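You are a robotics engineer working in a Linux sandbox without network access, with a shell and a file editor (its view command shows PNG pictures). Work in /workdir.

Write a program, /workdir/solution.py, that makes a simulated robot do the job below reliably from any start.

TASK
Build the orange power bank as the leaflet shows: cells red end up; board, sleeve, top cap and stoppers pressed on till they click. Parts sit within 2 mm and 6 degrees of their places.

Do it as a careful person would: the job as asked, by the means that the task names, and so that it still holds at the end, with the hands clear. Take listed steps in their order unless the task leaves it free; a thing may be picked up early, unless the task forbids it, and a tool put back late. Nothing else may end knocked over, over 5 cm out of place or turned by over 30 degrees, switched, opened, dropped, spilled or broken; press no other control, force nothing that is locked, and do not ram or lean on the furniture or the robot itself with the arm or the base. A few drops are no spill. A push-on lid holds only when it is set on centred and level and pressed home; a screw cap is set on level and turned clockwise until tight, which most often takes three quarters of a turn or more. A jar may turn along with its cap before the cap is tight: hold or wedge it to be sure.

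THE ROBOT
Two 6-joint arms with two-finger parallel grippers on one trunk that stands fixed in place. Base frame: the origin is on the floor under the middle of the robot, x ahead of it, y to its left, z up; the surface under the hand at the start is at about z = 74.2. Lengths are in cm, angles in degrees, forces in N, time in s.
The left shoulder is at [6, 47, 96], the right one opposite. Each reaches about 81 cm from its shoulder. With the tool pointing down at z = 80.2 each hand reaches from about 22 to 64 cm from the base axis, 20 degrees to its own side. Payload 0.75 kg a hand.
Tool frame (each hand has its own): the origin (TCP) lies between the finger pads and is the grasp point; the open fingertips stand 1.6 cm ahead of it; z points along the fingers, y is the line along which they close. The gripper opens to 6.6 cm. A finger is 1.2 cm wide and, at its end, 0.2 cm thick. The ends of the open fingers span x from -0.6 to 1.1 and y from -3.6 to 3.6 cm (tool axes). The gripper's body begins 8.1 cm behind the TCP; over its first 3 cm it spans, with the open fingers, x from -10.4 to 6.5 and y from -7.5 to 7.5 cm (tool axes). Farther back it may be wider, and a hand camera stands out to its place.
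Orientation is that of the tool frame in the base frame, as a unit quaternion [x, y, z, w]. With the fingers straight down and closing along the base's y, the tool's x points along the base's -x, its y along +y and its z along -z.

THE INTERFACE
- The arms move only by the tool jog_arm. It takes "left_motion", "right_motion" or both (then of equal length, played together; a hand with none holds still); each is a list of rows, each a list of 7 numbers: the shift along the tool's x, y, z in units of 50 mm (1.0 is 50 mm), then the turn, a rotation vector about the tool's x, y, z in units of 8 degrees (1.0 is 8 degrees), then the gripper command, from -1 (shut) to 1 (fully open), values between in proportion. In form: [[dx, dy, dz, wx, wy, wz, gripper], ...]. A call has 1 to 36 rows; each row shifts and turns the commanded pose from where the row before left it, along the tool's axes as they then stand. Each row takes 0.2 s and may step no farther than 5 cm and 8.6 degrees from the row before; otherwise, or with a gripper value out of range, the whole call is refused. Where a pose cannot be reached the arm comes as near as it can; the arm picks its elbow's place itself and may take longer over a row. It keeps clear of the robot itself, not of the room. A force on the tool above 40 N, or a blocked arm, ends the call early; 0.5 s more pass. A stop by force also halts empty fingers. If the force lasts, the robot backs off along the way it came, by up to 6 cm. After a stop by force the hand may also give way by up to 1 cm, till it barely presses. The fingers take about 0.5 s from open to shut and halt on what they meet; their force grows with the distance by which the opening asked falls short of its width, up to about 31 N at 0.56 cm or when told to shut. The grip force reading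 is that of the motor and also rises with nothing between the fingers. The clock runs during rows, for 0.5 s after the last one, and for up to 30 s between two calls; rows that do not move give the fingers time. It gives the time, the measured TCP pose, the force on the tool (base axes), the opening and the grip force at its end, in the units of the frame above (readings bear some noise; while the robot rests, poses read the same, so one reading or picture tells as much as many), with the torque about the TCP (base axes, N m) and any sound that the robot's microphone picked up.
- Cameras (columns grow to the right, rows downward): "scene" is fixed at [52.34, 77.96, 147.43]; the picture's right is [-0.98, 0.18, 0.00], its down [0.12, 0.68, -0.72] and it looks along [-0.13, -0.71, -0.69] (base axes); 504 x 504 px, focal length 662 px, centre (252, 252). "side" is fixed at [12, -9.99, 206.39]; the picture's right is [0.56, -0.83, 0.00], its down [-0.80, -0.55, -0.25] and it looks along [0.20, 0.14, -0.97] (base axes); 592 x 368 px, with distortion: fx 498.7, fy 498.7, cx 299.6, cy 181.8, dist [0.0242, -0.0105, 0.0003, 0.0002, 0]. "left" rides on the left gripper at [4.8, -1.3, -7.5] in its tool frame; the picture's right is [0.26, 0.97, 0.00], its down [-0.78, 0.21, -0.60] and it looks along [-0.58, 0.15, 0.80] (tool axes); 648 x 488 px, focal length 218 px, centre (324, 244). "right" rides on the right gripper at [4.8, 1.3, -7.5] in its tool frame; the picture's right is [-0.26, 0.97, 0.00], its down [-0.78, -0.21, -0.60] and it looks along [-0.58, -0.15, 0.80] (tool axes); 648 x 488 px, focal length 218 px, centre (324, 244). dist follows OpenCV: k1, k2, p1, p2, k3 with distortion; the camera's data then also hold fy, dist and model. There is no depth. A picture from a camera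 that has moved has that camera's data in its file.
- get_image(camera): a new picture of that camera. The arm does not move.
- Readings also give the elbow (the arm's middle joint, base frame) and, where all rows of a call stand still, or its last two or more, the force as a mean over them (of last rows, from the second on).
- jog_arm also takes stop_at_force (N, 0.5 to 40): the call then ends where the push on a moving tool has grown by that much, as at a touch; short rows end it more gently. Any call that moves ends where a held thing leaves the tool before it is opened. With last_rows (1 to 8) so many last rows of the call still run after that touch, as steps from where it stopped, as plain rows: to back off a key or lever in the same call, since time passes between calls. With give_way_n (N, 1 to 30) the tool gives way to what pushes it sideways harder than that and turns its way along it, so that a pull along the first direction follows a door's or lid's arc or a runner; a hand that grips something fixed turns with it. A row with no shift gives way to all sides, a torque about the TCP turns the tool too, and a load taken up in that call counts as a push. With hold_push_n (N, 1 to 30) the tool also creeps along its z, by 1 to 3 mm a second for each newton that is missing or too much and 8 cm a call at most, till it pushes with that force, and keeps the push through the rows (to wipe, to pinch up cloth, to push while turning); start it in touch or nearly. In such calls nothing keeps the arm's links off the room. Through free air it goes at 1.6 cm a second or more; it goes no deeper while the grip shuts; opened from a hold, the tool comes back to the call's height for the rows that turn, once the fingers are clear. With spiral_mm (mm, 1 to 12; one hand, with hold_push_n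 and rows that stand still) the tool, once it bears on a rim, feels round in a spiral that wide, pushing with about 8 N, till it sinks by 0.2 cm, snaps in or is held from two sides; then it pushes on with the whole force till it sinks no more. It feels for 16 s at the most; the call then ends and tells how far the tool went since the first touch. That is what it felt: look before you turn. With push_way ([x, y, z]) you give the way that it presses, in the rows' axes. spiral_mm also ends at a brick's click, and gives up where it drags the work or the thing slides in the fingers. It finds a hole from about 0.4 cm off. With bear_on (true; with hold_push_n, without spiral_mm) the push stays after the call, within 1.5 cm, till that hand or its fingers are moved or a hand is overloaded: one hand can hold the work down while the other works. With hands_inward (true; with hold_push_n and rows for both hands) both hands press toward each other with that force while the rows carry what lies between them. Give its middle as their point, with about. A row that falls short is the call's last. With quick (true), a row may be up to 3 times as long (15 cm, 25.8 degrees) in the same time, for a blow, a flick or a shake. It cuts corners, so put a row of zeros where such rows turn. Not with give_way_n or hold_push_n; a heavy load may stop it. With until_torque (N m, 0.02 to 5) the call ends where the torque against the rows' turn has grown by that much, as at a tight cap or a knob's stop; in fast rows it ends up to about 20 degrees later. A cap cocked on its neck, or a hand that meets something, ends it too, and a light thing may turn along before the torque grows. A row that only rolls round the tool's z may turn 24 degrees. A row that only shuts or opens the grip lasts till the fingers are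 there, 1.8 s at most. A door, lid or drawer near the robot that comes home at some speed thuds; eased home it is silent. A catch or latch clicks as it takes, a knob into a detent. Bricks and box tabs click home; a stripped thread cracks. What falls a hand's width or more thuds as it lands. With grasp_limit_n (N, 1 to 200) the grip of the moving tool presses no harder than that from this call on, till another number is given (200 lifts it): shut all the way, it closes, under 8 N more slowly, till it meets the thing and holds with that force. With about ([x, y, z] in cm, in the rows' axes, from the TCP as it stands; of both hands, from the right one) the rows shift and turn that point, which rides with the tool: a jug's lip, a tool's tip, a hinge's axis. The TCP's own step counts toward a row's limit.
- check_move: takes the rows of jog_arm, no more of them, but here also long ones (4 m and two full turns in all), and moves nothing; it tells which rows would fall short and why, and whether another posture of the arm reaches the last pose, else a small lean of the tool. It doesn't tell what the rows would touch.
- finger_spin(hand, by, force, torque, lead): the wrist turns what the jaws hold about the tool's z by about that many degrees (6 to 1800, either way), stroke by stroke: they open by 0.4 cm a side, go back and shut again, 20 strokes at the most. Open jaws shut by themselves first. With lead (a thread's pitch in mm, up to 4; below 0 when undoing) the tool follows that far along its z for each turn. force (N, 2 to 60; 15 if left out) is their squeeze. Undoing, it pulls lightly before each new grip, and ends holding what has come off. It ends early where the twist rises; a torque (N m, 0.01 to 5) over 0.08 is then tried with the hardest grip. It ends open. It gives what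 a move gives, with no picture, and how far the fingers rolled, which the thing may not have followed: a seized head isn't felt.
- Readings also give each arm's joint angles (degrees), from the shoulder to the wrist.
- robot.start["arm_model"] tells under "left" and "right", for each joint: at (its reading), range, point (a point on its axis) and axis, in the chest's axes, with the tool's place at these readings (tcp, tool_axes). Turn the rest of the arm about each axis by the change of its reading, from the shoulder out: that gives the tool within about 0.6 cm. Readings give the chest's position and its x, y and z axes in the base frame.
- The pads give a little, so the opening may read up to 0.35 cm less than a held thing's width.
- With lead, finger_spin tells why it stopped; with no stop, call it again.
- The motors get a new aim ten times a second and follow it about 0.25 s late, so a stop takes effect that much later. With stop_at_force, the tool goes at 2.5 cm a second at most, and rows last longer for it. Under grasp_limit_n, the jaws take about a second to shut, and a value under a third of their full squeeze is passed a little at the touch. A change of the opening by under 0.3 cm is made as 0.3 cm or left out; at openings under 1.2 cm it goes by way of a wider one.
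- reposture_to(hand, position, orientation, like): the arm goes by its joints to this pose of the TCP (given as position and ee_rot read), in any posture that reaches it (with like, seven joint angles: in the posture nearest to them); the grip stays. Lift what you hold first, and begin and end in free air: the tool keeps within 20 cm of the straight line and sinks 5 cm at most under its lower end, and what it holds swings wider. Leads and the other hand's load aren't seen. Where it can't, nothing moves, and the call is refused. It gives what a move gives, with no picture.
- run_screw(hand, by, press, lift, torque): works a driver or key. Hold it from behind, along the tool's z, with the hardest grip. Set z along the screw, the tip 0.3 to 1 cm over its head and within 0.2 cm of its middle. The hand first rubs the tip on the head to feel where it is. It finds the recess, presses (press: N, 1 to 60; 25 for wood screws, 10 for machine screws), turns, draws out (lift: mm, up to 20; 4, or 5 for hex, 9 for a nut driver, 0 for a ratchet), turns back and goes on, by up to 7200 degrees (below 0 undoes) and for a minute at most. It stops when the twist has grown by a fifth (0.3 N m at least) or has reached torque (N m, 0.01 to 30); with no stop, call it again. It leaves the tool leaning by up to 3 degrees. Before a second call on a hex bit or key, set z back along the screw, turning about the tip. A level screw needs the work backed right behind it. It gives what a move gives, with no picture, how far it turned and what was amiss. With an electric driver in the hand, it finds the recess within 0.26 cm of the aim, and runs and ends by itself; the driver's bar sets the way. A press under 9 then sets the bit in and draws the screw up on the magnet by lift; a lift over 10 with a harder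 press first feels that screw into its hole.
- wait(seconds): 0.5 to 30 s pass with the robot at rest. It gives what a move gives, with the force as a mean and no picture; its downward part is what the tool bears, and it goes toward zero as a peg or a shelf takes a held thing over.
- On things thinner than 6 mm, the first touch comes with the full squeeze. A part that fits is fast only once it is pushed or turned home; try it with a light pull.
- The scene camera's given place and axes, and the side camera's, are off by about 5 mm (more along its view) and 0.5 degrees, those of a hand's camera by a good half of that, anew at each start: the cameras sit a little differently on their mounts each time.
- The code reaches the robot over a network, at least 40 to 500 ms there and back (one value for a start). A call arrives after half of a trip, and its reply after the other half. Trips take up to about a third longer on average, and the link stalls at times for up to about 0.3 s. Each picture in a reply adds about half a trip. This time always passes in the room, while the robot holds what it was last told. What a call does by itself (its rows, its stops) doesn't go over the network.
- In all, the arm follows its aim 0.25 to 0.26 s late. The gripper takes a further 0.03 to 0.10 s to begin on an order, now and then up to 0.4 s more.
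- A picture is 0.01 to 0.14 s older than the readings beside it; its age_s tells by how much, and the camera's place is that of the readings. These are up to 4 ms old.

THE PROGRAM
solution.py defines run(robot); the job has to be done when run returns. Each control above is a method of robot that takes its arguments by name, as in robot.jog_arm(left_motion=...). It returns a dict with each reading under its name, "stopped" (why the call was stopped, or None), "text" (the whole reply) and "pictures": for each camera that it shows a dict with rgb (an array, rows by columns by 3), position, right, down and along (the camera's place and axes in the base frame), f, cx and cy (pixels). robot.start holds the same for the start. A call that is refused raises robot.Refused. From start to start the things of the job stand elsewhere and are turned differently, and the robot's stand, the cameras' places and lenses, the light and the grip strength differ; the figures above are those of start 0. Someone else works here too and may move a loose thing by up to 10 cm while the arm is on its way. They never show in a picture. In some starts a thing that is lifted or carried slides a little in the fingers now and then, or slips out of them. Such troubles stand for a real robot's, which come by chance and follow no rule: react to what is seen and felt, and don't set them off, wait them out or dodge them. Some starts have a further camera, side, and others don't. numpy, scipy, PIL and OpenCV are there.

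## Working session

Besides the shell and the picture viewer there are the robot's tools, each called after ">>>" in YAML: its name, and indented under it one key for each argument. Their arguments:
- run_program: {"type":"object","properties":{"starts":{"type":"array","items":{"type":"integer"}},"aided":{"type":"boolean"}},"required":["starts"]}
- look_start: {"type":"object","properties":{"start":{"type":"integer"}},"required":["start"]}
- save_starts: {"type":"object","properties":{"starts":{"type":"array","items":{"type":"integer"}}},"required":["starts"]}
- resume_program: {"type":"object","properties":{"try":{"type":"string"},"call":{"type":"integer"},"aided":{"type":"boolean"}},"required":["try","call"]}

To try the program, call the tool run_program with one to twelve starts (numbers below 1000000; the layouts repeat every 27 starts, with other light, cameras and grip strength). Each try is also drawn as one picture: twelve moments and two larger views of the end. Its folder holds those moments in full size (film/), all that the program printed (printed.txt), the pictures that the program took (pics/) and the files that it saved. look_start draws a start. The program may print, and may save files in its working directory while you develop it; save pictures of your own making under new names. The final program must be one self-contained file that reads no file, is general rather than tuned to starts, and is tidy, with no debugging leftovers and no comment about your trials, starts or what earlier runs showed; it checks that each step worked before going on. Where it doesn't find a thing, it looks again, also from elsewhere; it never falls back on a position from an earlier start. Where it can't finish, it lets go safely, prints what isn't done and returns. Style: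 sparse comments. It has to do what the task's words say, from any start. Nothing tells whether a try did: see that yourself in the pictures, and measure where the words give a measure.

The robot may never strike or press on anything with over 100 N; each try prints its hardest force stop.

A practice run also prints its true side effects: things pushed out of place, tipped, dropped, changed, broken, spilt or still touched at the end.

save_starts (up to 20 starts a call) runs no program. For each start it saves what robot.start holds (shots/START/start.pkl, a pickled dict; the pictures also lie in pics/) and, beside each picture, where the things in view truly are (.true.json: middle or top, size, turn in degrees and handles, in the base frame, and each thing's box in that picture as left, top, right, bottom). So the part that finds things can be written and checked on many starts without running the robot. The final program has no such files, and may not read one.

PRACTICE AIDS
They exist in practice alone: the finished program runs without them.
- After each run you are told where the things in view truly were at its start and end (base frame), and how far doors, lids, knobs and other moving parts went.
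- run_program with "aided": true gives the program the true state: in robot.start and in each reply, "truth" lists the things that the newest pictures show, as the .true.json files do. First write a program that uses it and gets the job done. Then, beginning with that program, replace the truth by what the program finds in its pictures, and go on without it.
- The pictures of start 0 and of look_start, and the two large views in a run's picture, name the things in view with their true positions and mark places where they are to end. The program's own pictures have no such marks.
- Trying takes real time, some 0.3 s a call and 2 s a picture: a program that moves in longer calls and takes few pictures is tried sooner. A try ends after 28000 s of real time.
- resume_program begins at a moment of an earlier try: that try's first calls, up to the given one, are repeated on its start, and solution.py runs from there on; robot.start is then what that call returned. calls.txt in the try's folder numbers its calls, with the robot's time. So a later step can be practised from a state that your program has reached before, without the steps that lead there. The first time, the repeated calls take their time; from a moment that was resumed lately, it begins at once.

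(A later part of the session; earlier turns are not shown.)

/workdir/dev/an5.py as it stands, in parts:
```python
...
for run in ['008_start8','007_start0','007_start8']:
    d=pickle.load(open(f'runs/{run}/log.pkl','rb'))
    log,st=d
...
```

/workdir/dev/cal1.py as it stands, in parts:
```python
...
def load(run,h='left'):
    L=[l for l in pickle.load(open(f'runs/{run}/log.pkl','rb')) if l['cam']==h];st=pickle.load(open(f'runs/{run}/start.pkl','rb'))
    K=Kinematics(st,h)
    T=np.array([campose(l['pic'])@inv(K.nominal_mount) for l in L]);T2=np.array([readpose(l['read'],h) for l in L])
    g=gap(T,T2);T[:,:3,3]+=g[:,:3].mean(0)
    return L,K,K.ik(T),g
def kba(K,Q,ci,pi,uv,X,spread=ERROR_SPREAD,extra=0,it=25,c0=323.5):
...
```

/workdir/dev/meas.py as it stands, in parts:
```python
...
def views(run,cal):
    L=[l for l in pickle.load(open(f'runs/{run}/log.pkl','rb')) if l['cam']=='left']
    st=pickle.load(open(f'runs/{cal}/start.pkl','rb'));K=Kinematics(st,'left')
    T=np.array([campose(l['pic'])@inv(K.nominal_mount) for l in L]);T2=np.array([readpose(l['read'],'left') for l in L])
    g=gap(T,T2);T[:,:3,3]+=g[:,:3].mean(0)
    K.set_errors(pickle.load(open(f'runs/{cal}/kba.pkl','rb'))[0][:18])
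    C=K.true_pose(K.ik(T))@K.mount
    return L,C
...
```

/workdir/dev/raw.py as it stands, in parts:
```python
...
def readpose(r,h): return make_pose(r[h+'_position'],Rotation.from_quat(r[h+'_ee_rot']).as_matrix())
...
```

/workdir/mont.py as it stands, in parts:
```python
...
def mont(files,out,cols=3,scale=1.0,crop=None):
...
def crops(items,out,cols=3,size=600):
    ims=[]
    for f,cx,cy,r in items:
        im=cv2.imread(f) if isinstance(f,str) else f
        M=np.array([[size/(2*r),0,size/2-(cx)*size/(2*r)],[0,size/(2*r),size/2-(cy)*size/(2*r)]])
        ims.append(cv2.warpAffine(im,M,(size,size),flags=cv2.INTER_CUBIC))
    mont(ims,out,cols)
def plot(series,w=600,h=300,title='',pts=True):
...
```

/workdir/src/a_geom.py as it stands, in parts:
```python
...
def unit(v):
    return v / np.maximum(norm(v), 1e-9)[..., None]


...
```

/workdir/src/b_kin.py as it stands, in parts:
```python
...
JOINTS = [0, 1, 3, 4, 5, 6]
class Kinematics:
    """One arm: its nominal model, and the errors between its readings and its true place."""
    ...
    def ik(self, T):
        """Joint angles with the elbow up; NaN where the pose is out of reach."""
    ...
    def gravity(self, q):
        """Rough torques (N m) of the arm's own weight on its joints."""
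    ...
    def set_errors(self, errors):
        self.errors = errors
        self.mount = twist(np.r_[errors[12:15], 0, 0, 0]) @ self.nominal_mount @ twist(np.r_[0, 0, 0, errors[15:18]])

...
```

>>> run_program:
  starts: [0]
  aided: true

```text
start 0: the program ran to its end; ended at 208 s after 122 calls; force stops 3, the hardest at 49 N; side effects: none; picture: runs/009_start0/film.png
truly, at the start (base frame, cm): cell carrier middle [31.9, -4.6, 75.4], turned 33.0 degrees; lithium cell middle [55.4, 36.9, 77.4], turned 174.0 degrees; lithium cell middle [55.4, 26.2, 77.4], turned 161.0 degrees; lithium cell middle [55.2, 20.1, 77.4], turned 93.0 degrees; lithium cell middle [46.3, 39.5, 77.4], turned 140.0 degrees; lithium cell middle [30.8, 27.9, 77.4], turned 52.0 degrees; lithium cell middle [42.0, 20.9, 77.4], turned -39.0 degrees; contact frame middle [50.4, -1.7, 74.8], turned -148.0 degrees; charger board middle [28.3, 10.7, 75.5], turned -25.0 degrees; case sleeve middle [54.3, 9.3, 76.8], turned 95.0 degrees; top cap middle [42.5, 9.8, 74.7], turned 162.0 degrees; dust stopper middle [41.7, -3.8, 74.8], turned 25.0 degrees; dust stopper middle [56.0, 16.1, 74.8], turned -92.0 degrees; upper cover middle [28.5, -14.0, 74.7], turned -90.0 degrees; back shell middle [45.5, -14.5, 75.1], turned -90.0 degrees; flex cable middle [40.0, -24.0, 74.8], turned -90.0 degrees
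truly, at the end (base frame, cm): cell carrier middle [31.9, -4.6, 75.4], turned 33.0 degrees; lithium cell middle [55.4, 36.9, 77.4], turned 174.0 degrees; lithium cell middle [55.4, 26.2, 77.4], turned 161.0 degrees; lithium cell middle [55.2, 20.1, 77.4], turned 93.0 degrees; lithium cell middle [46.3, 39.5, 77.4], turned 140.0 degrees; lithium cell middle [30.8, 27.9, 77.4], turned 52.0 degrees; lithium cell middle [42.0, 20.9, 77.4], turned -39.0 degrees; contact frame middle [50.4, -1.7, 74.8], turned -148.0 degrees; charger board middle [28.3, 10.7, 75.5], turned -25.0 degrees; case sleeve middle [54.3, 9.3, 76.8], turned 95.0 degrees; top cap middle [41.0, 3.7, 74.7], turned 162.0 degrees; dust stopper middle [41.7, -3.8, 74.8], turned 25.0 degrees; dust stopper middle [56.0, 16.1, 74.8], turned -92.0 degrees; upper cover middle [28.5, -14.0, 74.7], turned -90.0 degrees; back shell middle [45.5, -14.5, 75.1], turned -90.0 degrees; lower cover middle [28.5, -24.0, 74.7], turned -90.0 degrees
5] F [1.0, -0.7, 3.1] None
near t 183.2 aim [36. 18. 76.] at [36.01 18.03 75.94] lag [-0.08 -0.16  0.23  0.24 -0.34 -0.35] F [1.4, -1.7, 2.4] None
hold3 t 186.3 aim [36. 18. 76.] at [35.98 18.05 75.72] lag [-0.08 -0.46  0.13  0.24 -0.04 -0.35] F [1.3, -0.6, 6.0] None
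t: 186.3
left_position: [35.98, 18.05, 75.72]
left_ee_rot: [-0.001, 1.0, 0.003, -0.001]
left_force: [1.3, -0.6, 6.0]
left_mean force: [0.3, -0.2, 6.82]
left_ft_torque: [0.06, 0.22, 0.01]
left_opening: 0.0
left_gripper_force: 23.9
left_joint angles: [44.1, 33.4, 0.0, 104.0, -0.2, 43.0, 44.3]
left_elbow: [21.41, 32.09, 117.8]
right_position: [19.93, -25.31, 107.9]
right_ee_rot: [-0.002, 1.0, 0.004, 0.003]
right_force: [-0.2, -0.2, 0.1]
right_mean force: [0.11, 0.02, -0.02]
right_ft_torque: [-0.04, 0.04, 0.03]
right_opening: 6.59
right_gripper_force: 0.0
right_joint angles: [57.4, -19.5, 0.0, 106.4, -0.1, 92.5, 57.2]
right_elbow: [3.59, -50.7, 126.28]
left joints allow a turn about the tool's z of: [220.0, -130.0]
chest position: [-0.0, 0.01, 95.98]
chest axes: [[1.0, 0.0, 0.0001], [0.0, 1.0, 0.0], [-0.0001, 0.0, 1.0]]
stops so far: 2, the hardest at 49 N
  up t 188.8 aim [36. 18. 79.] at [35.89 17.98 79.03] lag [-0.08  0.07  0.06 -0.26 -0.28  0.05] F [0.3, -0.3, 2.5] None
  repo t 191.1 aim [36. 18. 79.] at [35.83 18.16 78.95] lag [ 0.02  0.17 -0.34  0.04 -0.09 -0.15] F [0.5, -1.7, 2.4] None
near t 192.1 aim [36. 18. 76.] at [35.88 18.13 75.96] lag [ 0.02  0.04 -0.17  0.04 -0.14 -0.15] F [1.2, -1.6, 2.7] None
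hold12 t 195.2 aim [36. 18. 76.] at [35.87 18.15 75.72] lag [ 0.02 -0.26 -0.27  0.14  0.26 -0.15] F [-3.0, 2.1, 16.8] None
  up t 197.7 aim [36. 18. 79.] at [35.96 18.01 78.65] lag [-0.08 -0.53  0.15  0.04  0.11 -0.25] F [0.7, -0.7, 3.6] None
  repo t 199.9 aim [36. 18. 79.] at [35.91 18.06 79.  ] lag [-0.08 -0.03 -0.04  0.04 -0.29 -0.25] F [1.3, -1.4, 3.4] None
near t 201.0 aim [36. 18. 76.] at [35.95 18.05 76.  ] lag [ 0.02 -0.06  0.13  0.14 -0.34 -0.25] F [1.6, -0.7, 1.5] None
hold25 t 202.8 aim [36. 18. 76.] at [35.98 17.83 75.73] lag [-0.28 -0.46  0.13  0.24  0.36 -0.55] F [1.1, -1.3, -1.3] stopped in row 5 (left hand): the force on the tool passed its limit at 43 N (the readings are from after the stop); the commanded pose is now the measured one
  up t 205.5 aim [36. 18. 79.] at [36.15 18.03 79.43] lag [ 0.12  0.56  0.06 -0.06 -0.38  0.15] F [0.6, -0.7, 1.8] None
  repo t 207.7 aim [36. 18. 79.] at [35.96 18.14 78.94] lag [ 0.12 -0.03 -0.04 -0.06 -0.29  0.05] F [2.0, -0.8, 2.9] None
```

```bash
cd /workdir; grep -v '^left\|^right\|^chest' runs/009_start0/printed.txt; cat > dev/an6.py <<'EOF'
from raw import *
from mont import *
log,st=pickle.load(open(sys.argv[1]+'/log.pkl','rb'));K=Kinematics(st,'left')
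print('real',log[-1]['real']-log[0]['real'],log[-1]['r']['t'])
L=[l for l in log if l['tag']=='rand']
Q=np.array([l['r']['left_joint angles'] for l in L])[:,JOINTS]*DEG;E=K.ik(np.array([l['aim'] for l in L]))-Q;d=np.array([l['dq'] for l in L]);G=K.gravity(Q)
ims=[]
for j in range(6):
  for x in (G[:,j] if j in(1,2,3,4) else Q[:,j],d[:,j]/DEG):
    im=np.full((330,400,3),255,np.uint8);x0,x1=x.min(),x.max()
    for a,b,c in zip(x,E[:,j]/DEG,d[:,j]/DEG):
        cv2.circle(im,(int(20+(a-x0)/(x1-x0)*360),int(130-b*(80 if j==1 else 130))),3,[(255,0,0),(0,0,255)][int(c>0)],-1 if abs(c)>.3 else 1)
    for b in np.arange(-2.5,1.1,.5): y=int(130-b*(80 if j==1 else 130));cv2.line(im,(0,y),(500,y),(200,200,200));cv2.putText(im,'%.1f'%b,(0,y),0,.4,(0,0,0))
    cv2.putText(im,'j%d %.2f..%.2f'%(j,x0,x1),(200,320),0,.5,(0,0,0));ims.append(im)
mont(ims,'v/a.png',4)
EOF
python3 dev/an6.py runs/009_start0
```

```text
repo t 4.1 aim [36. 18. 95.] at [35.98 18.02 94.91] lag [ 0.02 -0.11 -0.04  0.13 -0.12  0.07] F [1.1, -1.4, 3.8] None
t: 4.1
above t 131.8 aim [36. 18. 80.] at [35.87 18.05 80.13] lag [ 0.02  0.11  0.13 -0.17 -0.8  -0.04] F [1.0, -1.3, 2.3] None
press t 133.5 aim [36. 18. 76.] at [35.78 17.97 75.96] lag [-0.18 -0.05  0.13 -0.16 -0.43 -0.15] F [2.3, -1.3, 3.0] None
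press t 134.9 aim [36.  18.  75.5] at [35.78 18.   75.72] lag [-0.18  0.34  0.02 -0.16 -0.71 -0.25] F [-0.7, 1.7, 13.8] None
press t 136.4 aim [36. 18. 75.] at [35.8  18.   75.71] lag [-0.18  1.03 -0.01 -0.16 -1.39 -0.15] F [-5.2, 5.7, 24.6] None
press t 137.9 aim [36.  18.  74.5] at [35.81 18.   75.71] lag [-0.18  1.74 -0.15 -0.16 -1.95 -0.15] F [-8.2, 10.6, 37.3] None
press t 139.0 aim [36. 18. 74.] at [35.76 17.75 75.76] lag [-0.38  2.45 -0.1  -0.16 -2.41 -0.35] F [0.0, -0.9, -0.5] stopped in row 2 (left hand): the force on the tool passed its limit at 49 N (the readings are from after the stop); the commanded pose is now the measured one
press t 140.5 aim [36.  18.  73.5] at [35.8  17.73 75.74] lag [-0.38  3.17 -0.17 -0.06 -2.86 -0.35] F [-2.3, 1.8, 9.0] None
press t 141.9 aim [36. 18. 73.] at [35.83 17.69 75.72] lag [-0.38  3.9  -0.26 -0.06 -3.39 -0.35] F [-5.8, 4.0, 19.1] None
press t 143.4 aim [36.  18.  72.5] at [35.84 17.66 75.72] lag [-0.48  4.63 -0.36 -0.06 -3.92 -0.45] F [-8.9, 8.8, 30.6] None
press t 144.8 aim [36. 18. 72.] at [35.8  17.64 75.72] lag [-0.58  5.37 -0.58 -0.06 -4.45 -0.55] F [-0.4, 0.9, 3.0] stopped in row 3 (left hand): the force on the tool passed its limit at 45 N (the readings are from after the stop); the commanded pose is now the measured one
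press t 146.3 aim [36.  18.  71.5] at [35.91 17.61 75.73] lag [-0.48  6.11 -0.71  0.04 -4.86 -0.55] F [-1.7, 2.4, 8.4] None
up t 149.2 aim [36. 18. 79.] at [35.95 17.49 83.23] lag [-0.58  5.17  1.15  0.04 -5.28 -0.64] F [1.5, -1.5, 1.8] None
stop2 t 155.8 aim [36. 18. 72.] at [36.07 17.43 76.14] lag [-0.58  5.77 -0.18  0.14 -4.65 -0.75] F [0.5, 1.0, 2.6] None
t: 155.8
stops so far: 2, the hardest at 49 N
  still t 157.2 aim [36.07 17.43 76.14] at [36.03 17.46 76.02] lag [-0.06 -0.17 -0.03  0.03  0.04 -0.03] F [-0.3, 1.8, 2.3] None
  up t 159.7 aim [36. 18. 79.] at [36.   17.81 79.02] lag [-0.18 -0.03  0.05 -0.07  0.32 -0.14] F [1.6, -1.5, 2.0] None
  repo t 161.9 aim [36. 18. 79.] at [35.85 18.04 78.95] lag [-0.08 -0.13  0.16 -0.06 -0.59 -0.15] F [0.9, -1.7, 2.7] None
stop5 t 165.8 aim [36. 18. 72.] at [35.85 18.06 75.73] lag [-0.08  5.37 -0.47 -0.06 -5.35 -0.16] F [0.1, -0.4, 2.7] stopped in row 15 (left hand): the force on the tool changed by as much as was asked; the commanded pose now lies on the row's line, as far along as the tool got
  still t 167.3 aim [35.85 18.06 75.73] at [35.84 18.06 75.73] lag [-0.03  0.08 -0.1   0.05  0.13 -0.06] F [-1.0, -0.4, 0.3] None
  up t 169.8 aim [36. 18. 79.] at [36.14 17.75 79.45] lag [-0.08  0.37  0.36 -0.06 -0.39 -0.15] F [1.4, -1.0, 3.4] None
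  repo t 172.0 aim [36. 18. 79.] at [35.91 18.04 78.92] lag [-0.08 -0.13  0.16  0.04 -0.49 -0.25] F [1.2, -1.2, 2.7] None
stop12 t 176.0 aim [36. 18. 72.] at [35.91 18.07 75.71] lag [-0.08  5.37 -0.47  0.14 -5.25 -0.26] F [-0.3, 0.6, 3.7] stopped in row 16 (left hand): the force on the tool changed by as much as was asked; the commanded pose now lies on the row's line, as far along as the tool got
  still t 177.4 aim [35.91 18.07 75.71] at [35.91 18.07 75.71] lag [-0.03  0.08 -0.04  0.01  0.01  0.03] F [0.0, -1.4, 0.4] None
  up t 179.9 aim [36. 18. 79.] at [36.15 17.83 79.61] lag [-0.09  0.87  0.05  0.13 -0.19 -0.25] F [0.8, -0.3, 2.3] None
  repo t 182.1 aim [36. 18. 79.] at [35.92 18.05 78.84] lag [-0.08 -0.23  0.06  0.14 -0.19 -0.35] F [1.0, -0.7, 3.1] None
near t 183.2 aim [36. 18. 76.] at [36.01 18.03 75.94] lag [-0.08 -0.16  0.23  0.24 -0.34 -0.35] F [1.4, -1.7, 2.4] None
hold3 t 186.3 aim [36. 18. 76.] at [35.98 18.05 75.72] lag [-0.08 -0.46  0.13  0.24 -0.04 -0.35] F [1.3, -0.6, 6.0] None
t: 186.3
stops so far: 2, the hardest at 49 N
  up t 188.8 aim [36. 18. 79.] at [35.89 17.98 79.03] lag [-0.08  0.07  0.06 -0.26 -0.28  0.05] F [0.3, -0.3, 2.5] None
  repo t 191.1 aim [36. 18. 79.] at [35.83 18.16 78.95] lag [ 0.02  0.17 -0.34  0.04 -0.09 -0.15] F [0.5, -1.7, 2.4] None
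near t 192.1 aim [36. 18. 76.] at [35.88 18.13 75.96] lag [ 0.02  0.04 -0.17  0.04 -0.14 -0.15] F [1.2, -1.6, 2.7] None
hold12 t 195.2 aim [36. 18. 76.] at [35.87 18.15 75.72] lag [ 0.02 -0.26 -0.27  0.14  0.26 -0.15] F [-3.0, 2.1, 16.8] None
  up t 197.7 aim [36. 18. 79.] at [35.96 18.01 78.65] lag [-0.08 -0.53  0.15  0.04  0.11 -0.25] F [0.7, -0.7, 3.6] None
  repo t 199.9 aim [36. 18. 79.] at [35.91 18.06 79.  ] lag [-0.08 -0.03 -0.04  0.04 -0.29 -0.25] F [1.3, -1.4, 3.4] None
near t 201.0 aim [36. 18. 76.] at [35.95 18.05 76.  ] lag [ 0.02 -0.06  0.13  0.14 -0.34 -0.25] F [1.6, -0.7, 1.5] None
hold25 t 202.8 aim [36. 18. 76.] at [35.98 17.83 75.73] lag [-0.28 -0.46  0.13  0.24  0.36 -0.55] F [1.1, -1.3, -1.3] stopped in row 5 (left hand): the force on the tool passed its limit at 43 N (the readings are from after the stop); the commanded pose is now the measured one
  up t 205.5 aim [36. 18. 79.] at [36.15 18.03 79.43] lag [ 0.12  0.56  0.06 -0.06 -0.38  0.15] F [0.6, -0.7, 1.8] None
  repo t 207.7 aim [36. 18. 79.] at [35.96 18.14 78.94] lag [ 0.12 -0.03 -0.04 -0.06 -0.29  0.05] F [2.0, -0.8, 2.9] None
real 131.61840748786926 207.7
```

View /workdir/v/a.png

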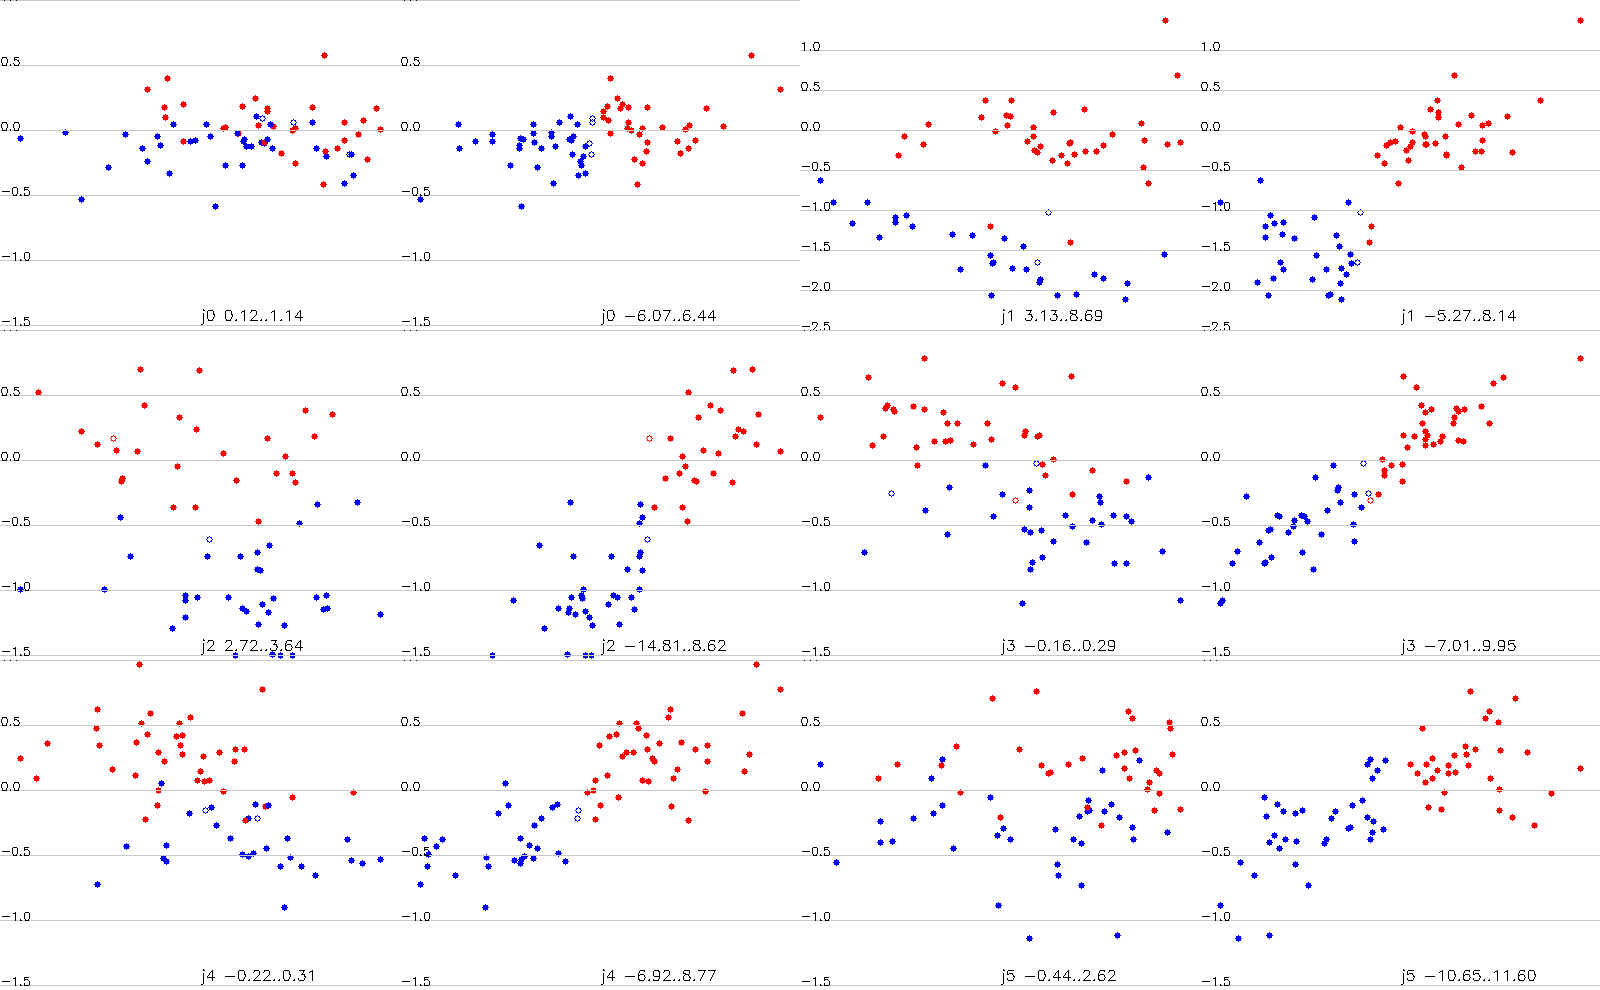

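```bash
cd /workdir; cat > dev/an7.py <<'EOF'
from raw import *
from mont import *
log,st=pickle.load(open('runs/008_start8/log.pkl','rb'));K=Kinematics(st,'left')
QC=np.array([l[0] for l in log]);Q=K.ik(np.array([readpose(l[1],'left') for l in log]));Q2=np.array([l[1]['left_joint angles'] for l in log])[:,JOINTS]*DEG
q0=QC[-1];ims=[]
for j in range(6):
    n=np.arange(len(Q));m=(QC[:,j]-q0[j]>-1.1*DEG)&(n<86)
    ims.append(plot([(n[m],(QC[m,j]-q0[j])/DEG),(n[m],(Q[m,j]-q0[j])/DEG),(n[m],(Q2[m,j]-q0[j])/DEG)],800,400,title='j%d'%j))
mont(ims,'v/a.png',2)
EOF
python3 dev/an7.py
```

```text
(no output)
```

View /workdir/v/a.png

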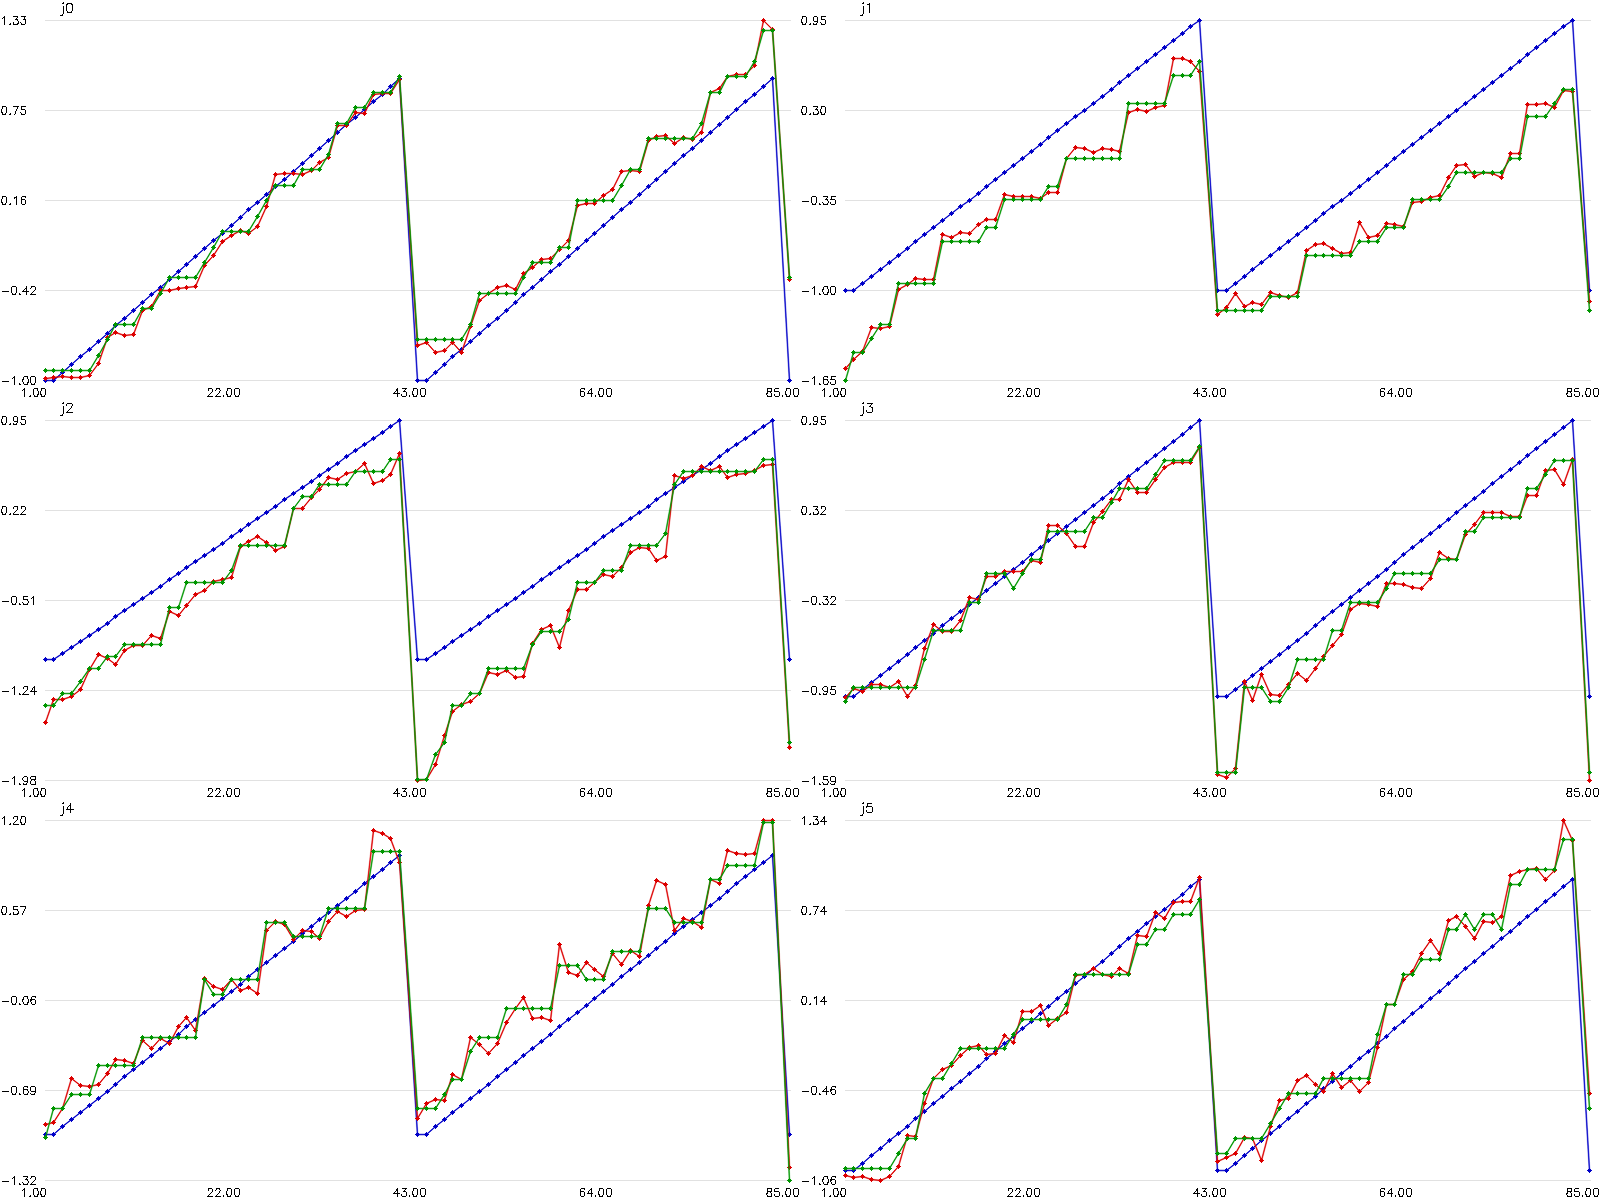

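```bash
cd /workdir; python3 - <<'EOF'
from mont import *
ims=[]
for i in (11,12,13):
    im=cv2.imread(f'v/p{i}.png')[150:];im=(255*(im/255.)**.55).astype(np.uint8);im=cv2.resize(im,None,fx=2,fy=2,interpolation=cv2.INTER_CUBIC)
    for x in range(0,648,50):
        for y in range(150,488,50): cv2.circle(im,(x*2,(y-150)*2),2,(0,0,255),-1);
        cv2.putText(im,str(x),(x*2,12),0,.45,(0,0,255))
    for y in range(200,488,50): cv2.putText(im,str(y),(0,(y-150)*2),0,.45,(0,0,255))
    ims.append(im)
mont(ims,'v/a.png',1)
EOF
```

```text
(no output)
```

View /workdir/v/a.png

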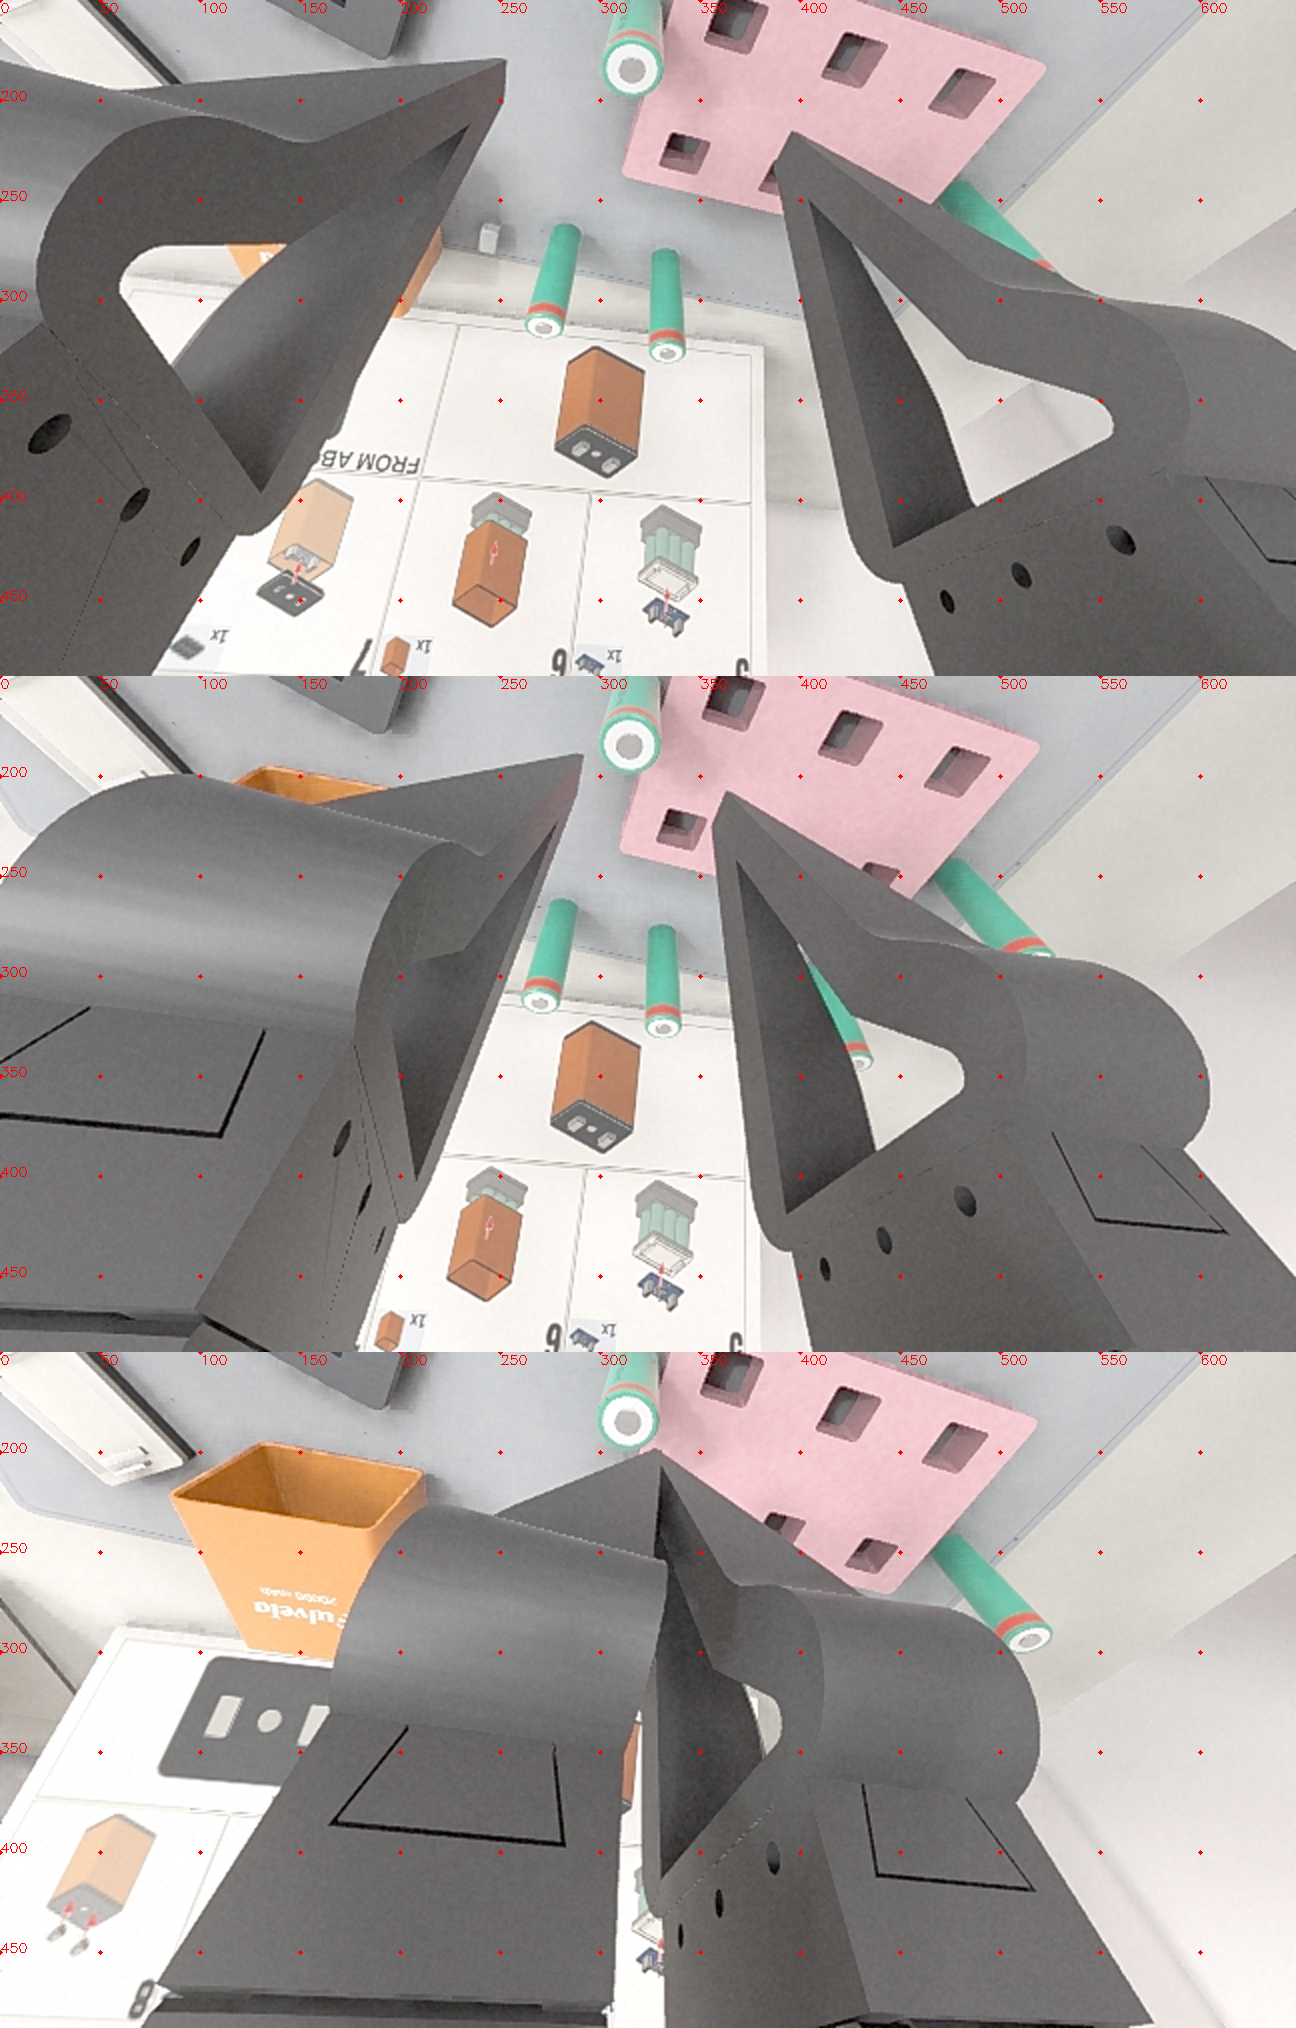

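>>> save_starts:
  starts: [27,35]

```text
shots/27: start.pkl, pics/000_scene.true.json, pics/000_right.true.json, pics/000_left.true.json, pics/000_side.true.json
shots/35: start.pkl, pics/000_scene.true.json, pics/000_right.true.json, pics/000_left.true.json, pics/000_side.true.json
```

```bash
cd /workdir; cat > dev/fing.py <<'EOF'
from meas import *
L,C=views('005_start0','006_start0');op=[l['read']['left_opening'] for l in L[9:12]];print(op)
K=Kinematics(pickle.load(open('runs/006_start0/start.pkl','rb')),'left');K.set_errors(pickle.load(open('runs/006_start0/kba.pkl','rb'))[0][:18]);M=K.mount
def tri(s,*obs):
    A=[];b=[]
    for k,o in enumerate(obs):
        if o is None: continue
        u,v=o[0]/2-.25,150+(o[1]-676*k)/2-.25;d=unit(M[:3,:3]@[(u-323.5)/F,(v-243.5)/F,1]);P=np.eye(3)-np.outer(d,d);A.append(P);b.append(P@(pos(M)-[0,s*op[k]/2,0]))
    x,res,*_=np.linalg.lstsq(np.vstack(A),np.concatenate(b),rcond=None);return x,np.sqrt(res)
N=None
for n,s,o in [('tip',1,[(793,131),(726,791),(660,1450)]),('tip2',1,[(777,165),(712,825)]),('apex',1,[(810,201),(737,861)]),('low',1,[(893,547),(786,1214),(661,1877)]),('knee',1,[(968,358),(850,1017),(715,1668)]),
 ('s1',1,[(947,601),(825,1269),(680,1935)]),('s3',1,[(1121,540),(964,1200),(773,1858)]),('bb',1,[(1163,470),(1018,1124),(820,1776)]),('bo',1,[N,(1183,1150),(1017,1802)]),('bl',1,[(903,582),(792,1251),(665,1916)]),('t1',1,[N,(1095,1219),(877,1875)]),('t2',1,[N,(1226,1232),(1034,1890)]),('notch',1,[(1005,287),(895,937),(738,1584)]),
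 ('tip',-1,[(504,59),(583,755),(660,1450)]),('tip2',-1,[(505,97),(579,792)]),('bb',-1,[(45,322),(356,1043),(650,1750)]),('t1',-1,[N,(220,1136),(565,1844)]),('back',-1,[N,(198,1310),(615,2005)]),('bl',-1,[(245,535),(400,1222)]),('btop',-1,[(205,117),(448,843),(667,1561)]),('notch',-1,[(300,141),(480,856)])]: print(n,*tri(s,*o))
import json
for a,b in ((0,27),(8,35)):
    for s in (a,b): print(s,[t['centre'] for t in json.load(open(f'shots/{s}/pics/000_scene.true.json'))['things']][:6],pickle.load(open(f'shots/{s}/start.pkl','rb'))['left_position'])
EOF
python3 dev/fing.py
```

```text
[6.59, 3.3, 0.0]
tip [0.793 0.07  1.734] [0.043]
tip2 [ 0.085 -0.123  1.241] [0.017]
apex [ 0.21   0.188 -0.211] [0.001]
low [-1.523  0.565 -5.562] [0.041]
knee [ 1.142  0.455 -4.386] [0.029]
s1 [-0.981  0.601 -6.2  ] [0.037]
s3 [ 1.334  0.604 -6.206] [0.024]
bb [ 1.949  0.803 -5.862] [0.074]
bo [ 2.048  2.39  -5.928] [0.012]
bl [-1.691  0.648 -5.892] [0.025]
t1 [ 2.081  0.867 -6.498] [0.002]
t2 [ 2.072  2.032 -6.498] [0.]
notch [ 2.18   0.392 -4.123] [0.123]
tip [1.017 0.007 1.267] [0.022]
tip2 [0.064 0.049 1.455] [0.029]
bb [ 2.18  -0.62  -5.987] [0.085]
t1 [ 2.117 -1.048 -6.506] [0.002]
back [ 2.084 -0.734 -7.083] [0.006]
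bl [-2.147 -0.825 -5.785] [0.]
btop [ 2.729 -0.597 -4.714] [0.034]
notch [ 1.992 -0.614 -3.871] [0.019]
0 [[31.9, -4.6, 75.4], [55.4, 36.9, 77.4], [55.4, 26.2, 77.4], [55.2, 20.1, 77.4], [46.3, 39.5, 77.4], [30.8, 27.9, 77.4]] [36.18, 20.93, 104.82]
27 [[31.9, -4.6, 75.4], [55.4, 36.9, 77.4], [55.4, 26.2, 77.4], [55.2, 20.1, 77.4], [46.3, 39.5, 77.4], [30.8, 27.9, 77.4]] [39.62, 30.67, 103.87]
8 [[50.4, 9.6, 75.4], [58.8, 39.6, 77.4], [60.2, 33.9, 77.4], [58.5, 22.7, 77.4], [50.6, 40.2, 77.4], [43.0, 32.2, 77.4]] [34.75, 27.78, 100.21]
35 [[50.4, 9.6, 75.4], [58.8, 39.6, 77.4], [60.2, 33.9, 77.4], [58.5, 22.7, 77.4], [50.6, 40.2, 77.4], [43.0, 32.2, 77.4]] [34.18, 24.06, 106.39]
```

```bash
cd /workdir; cat > dev/m2.py <<'EOF'
from meas import *
L,C=views('005_start0','006_start0')
im=lambda i:(255*(L[i]['pic']['rgb'][...,::-1]/255.)**.6).astype(np.uint8)
crops([(im(2),342,158,70),(im(3),322,170,70),(im(3),560,150,90),(im(0),80,80,40),(im(1),76,172,40),(im(6),345,148,35),(im(7),350,115,90),(im(1),322,325,80),(im(9),318,175,40)],'v/a.png',3,600)
EOF
python3 dev/m2.py
```

```text
(no output)
```

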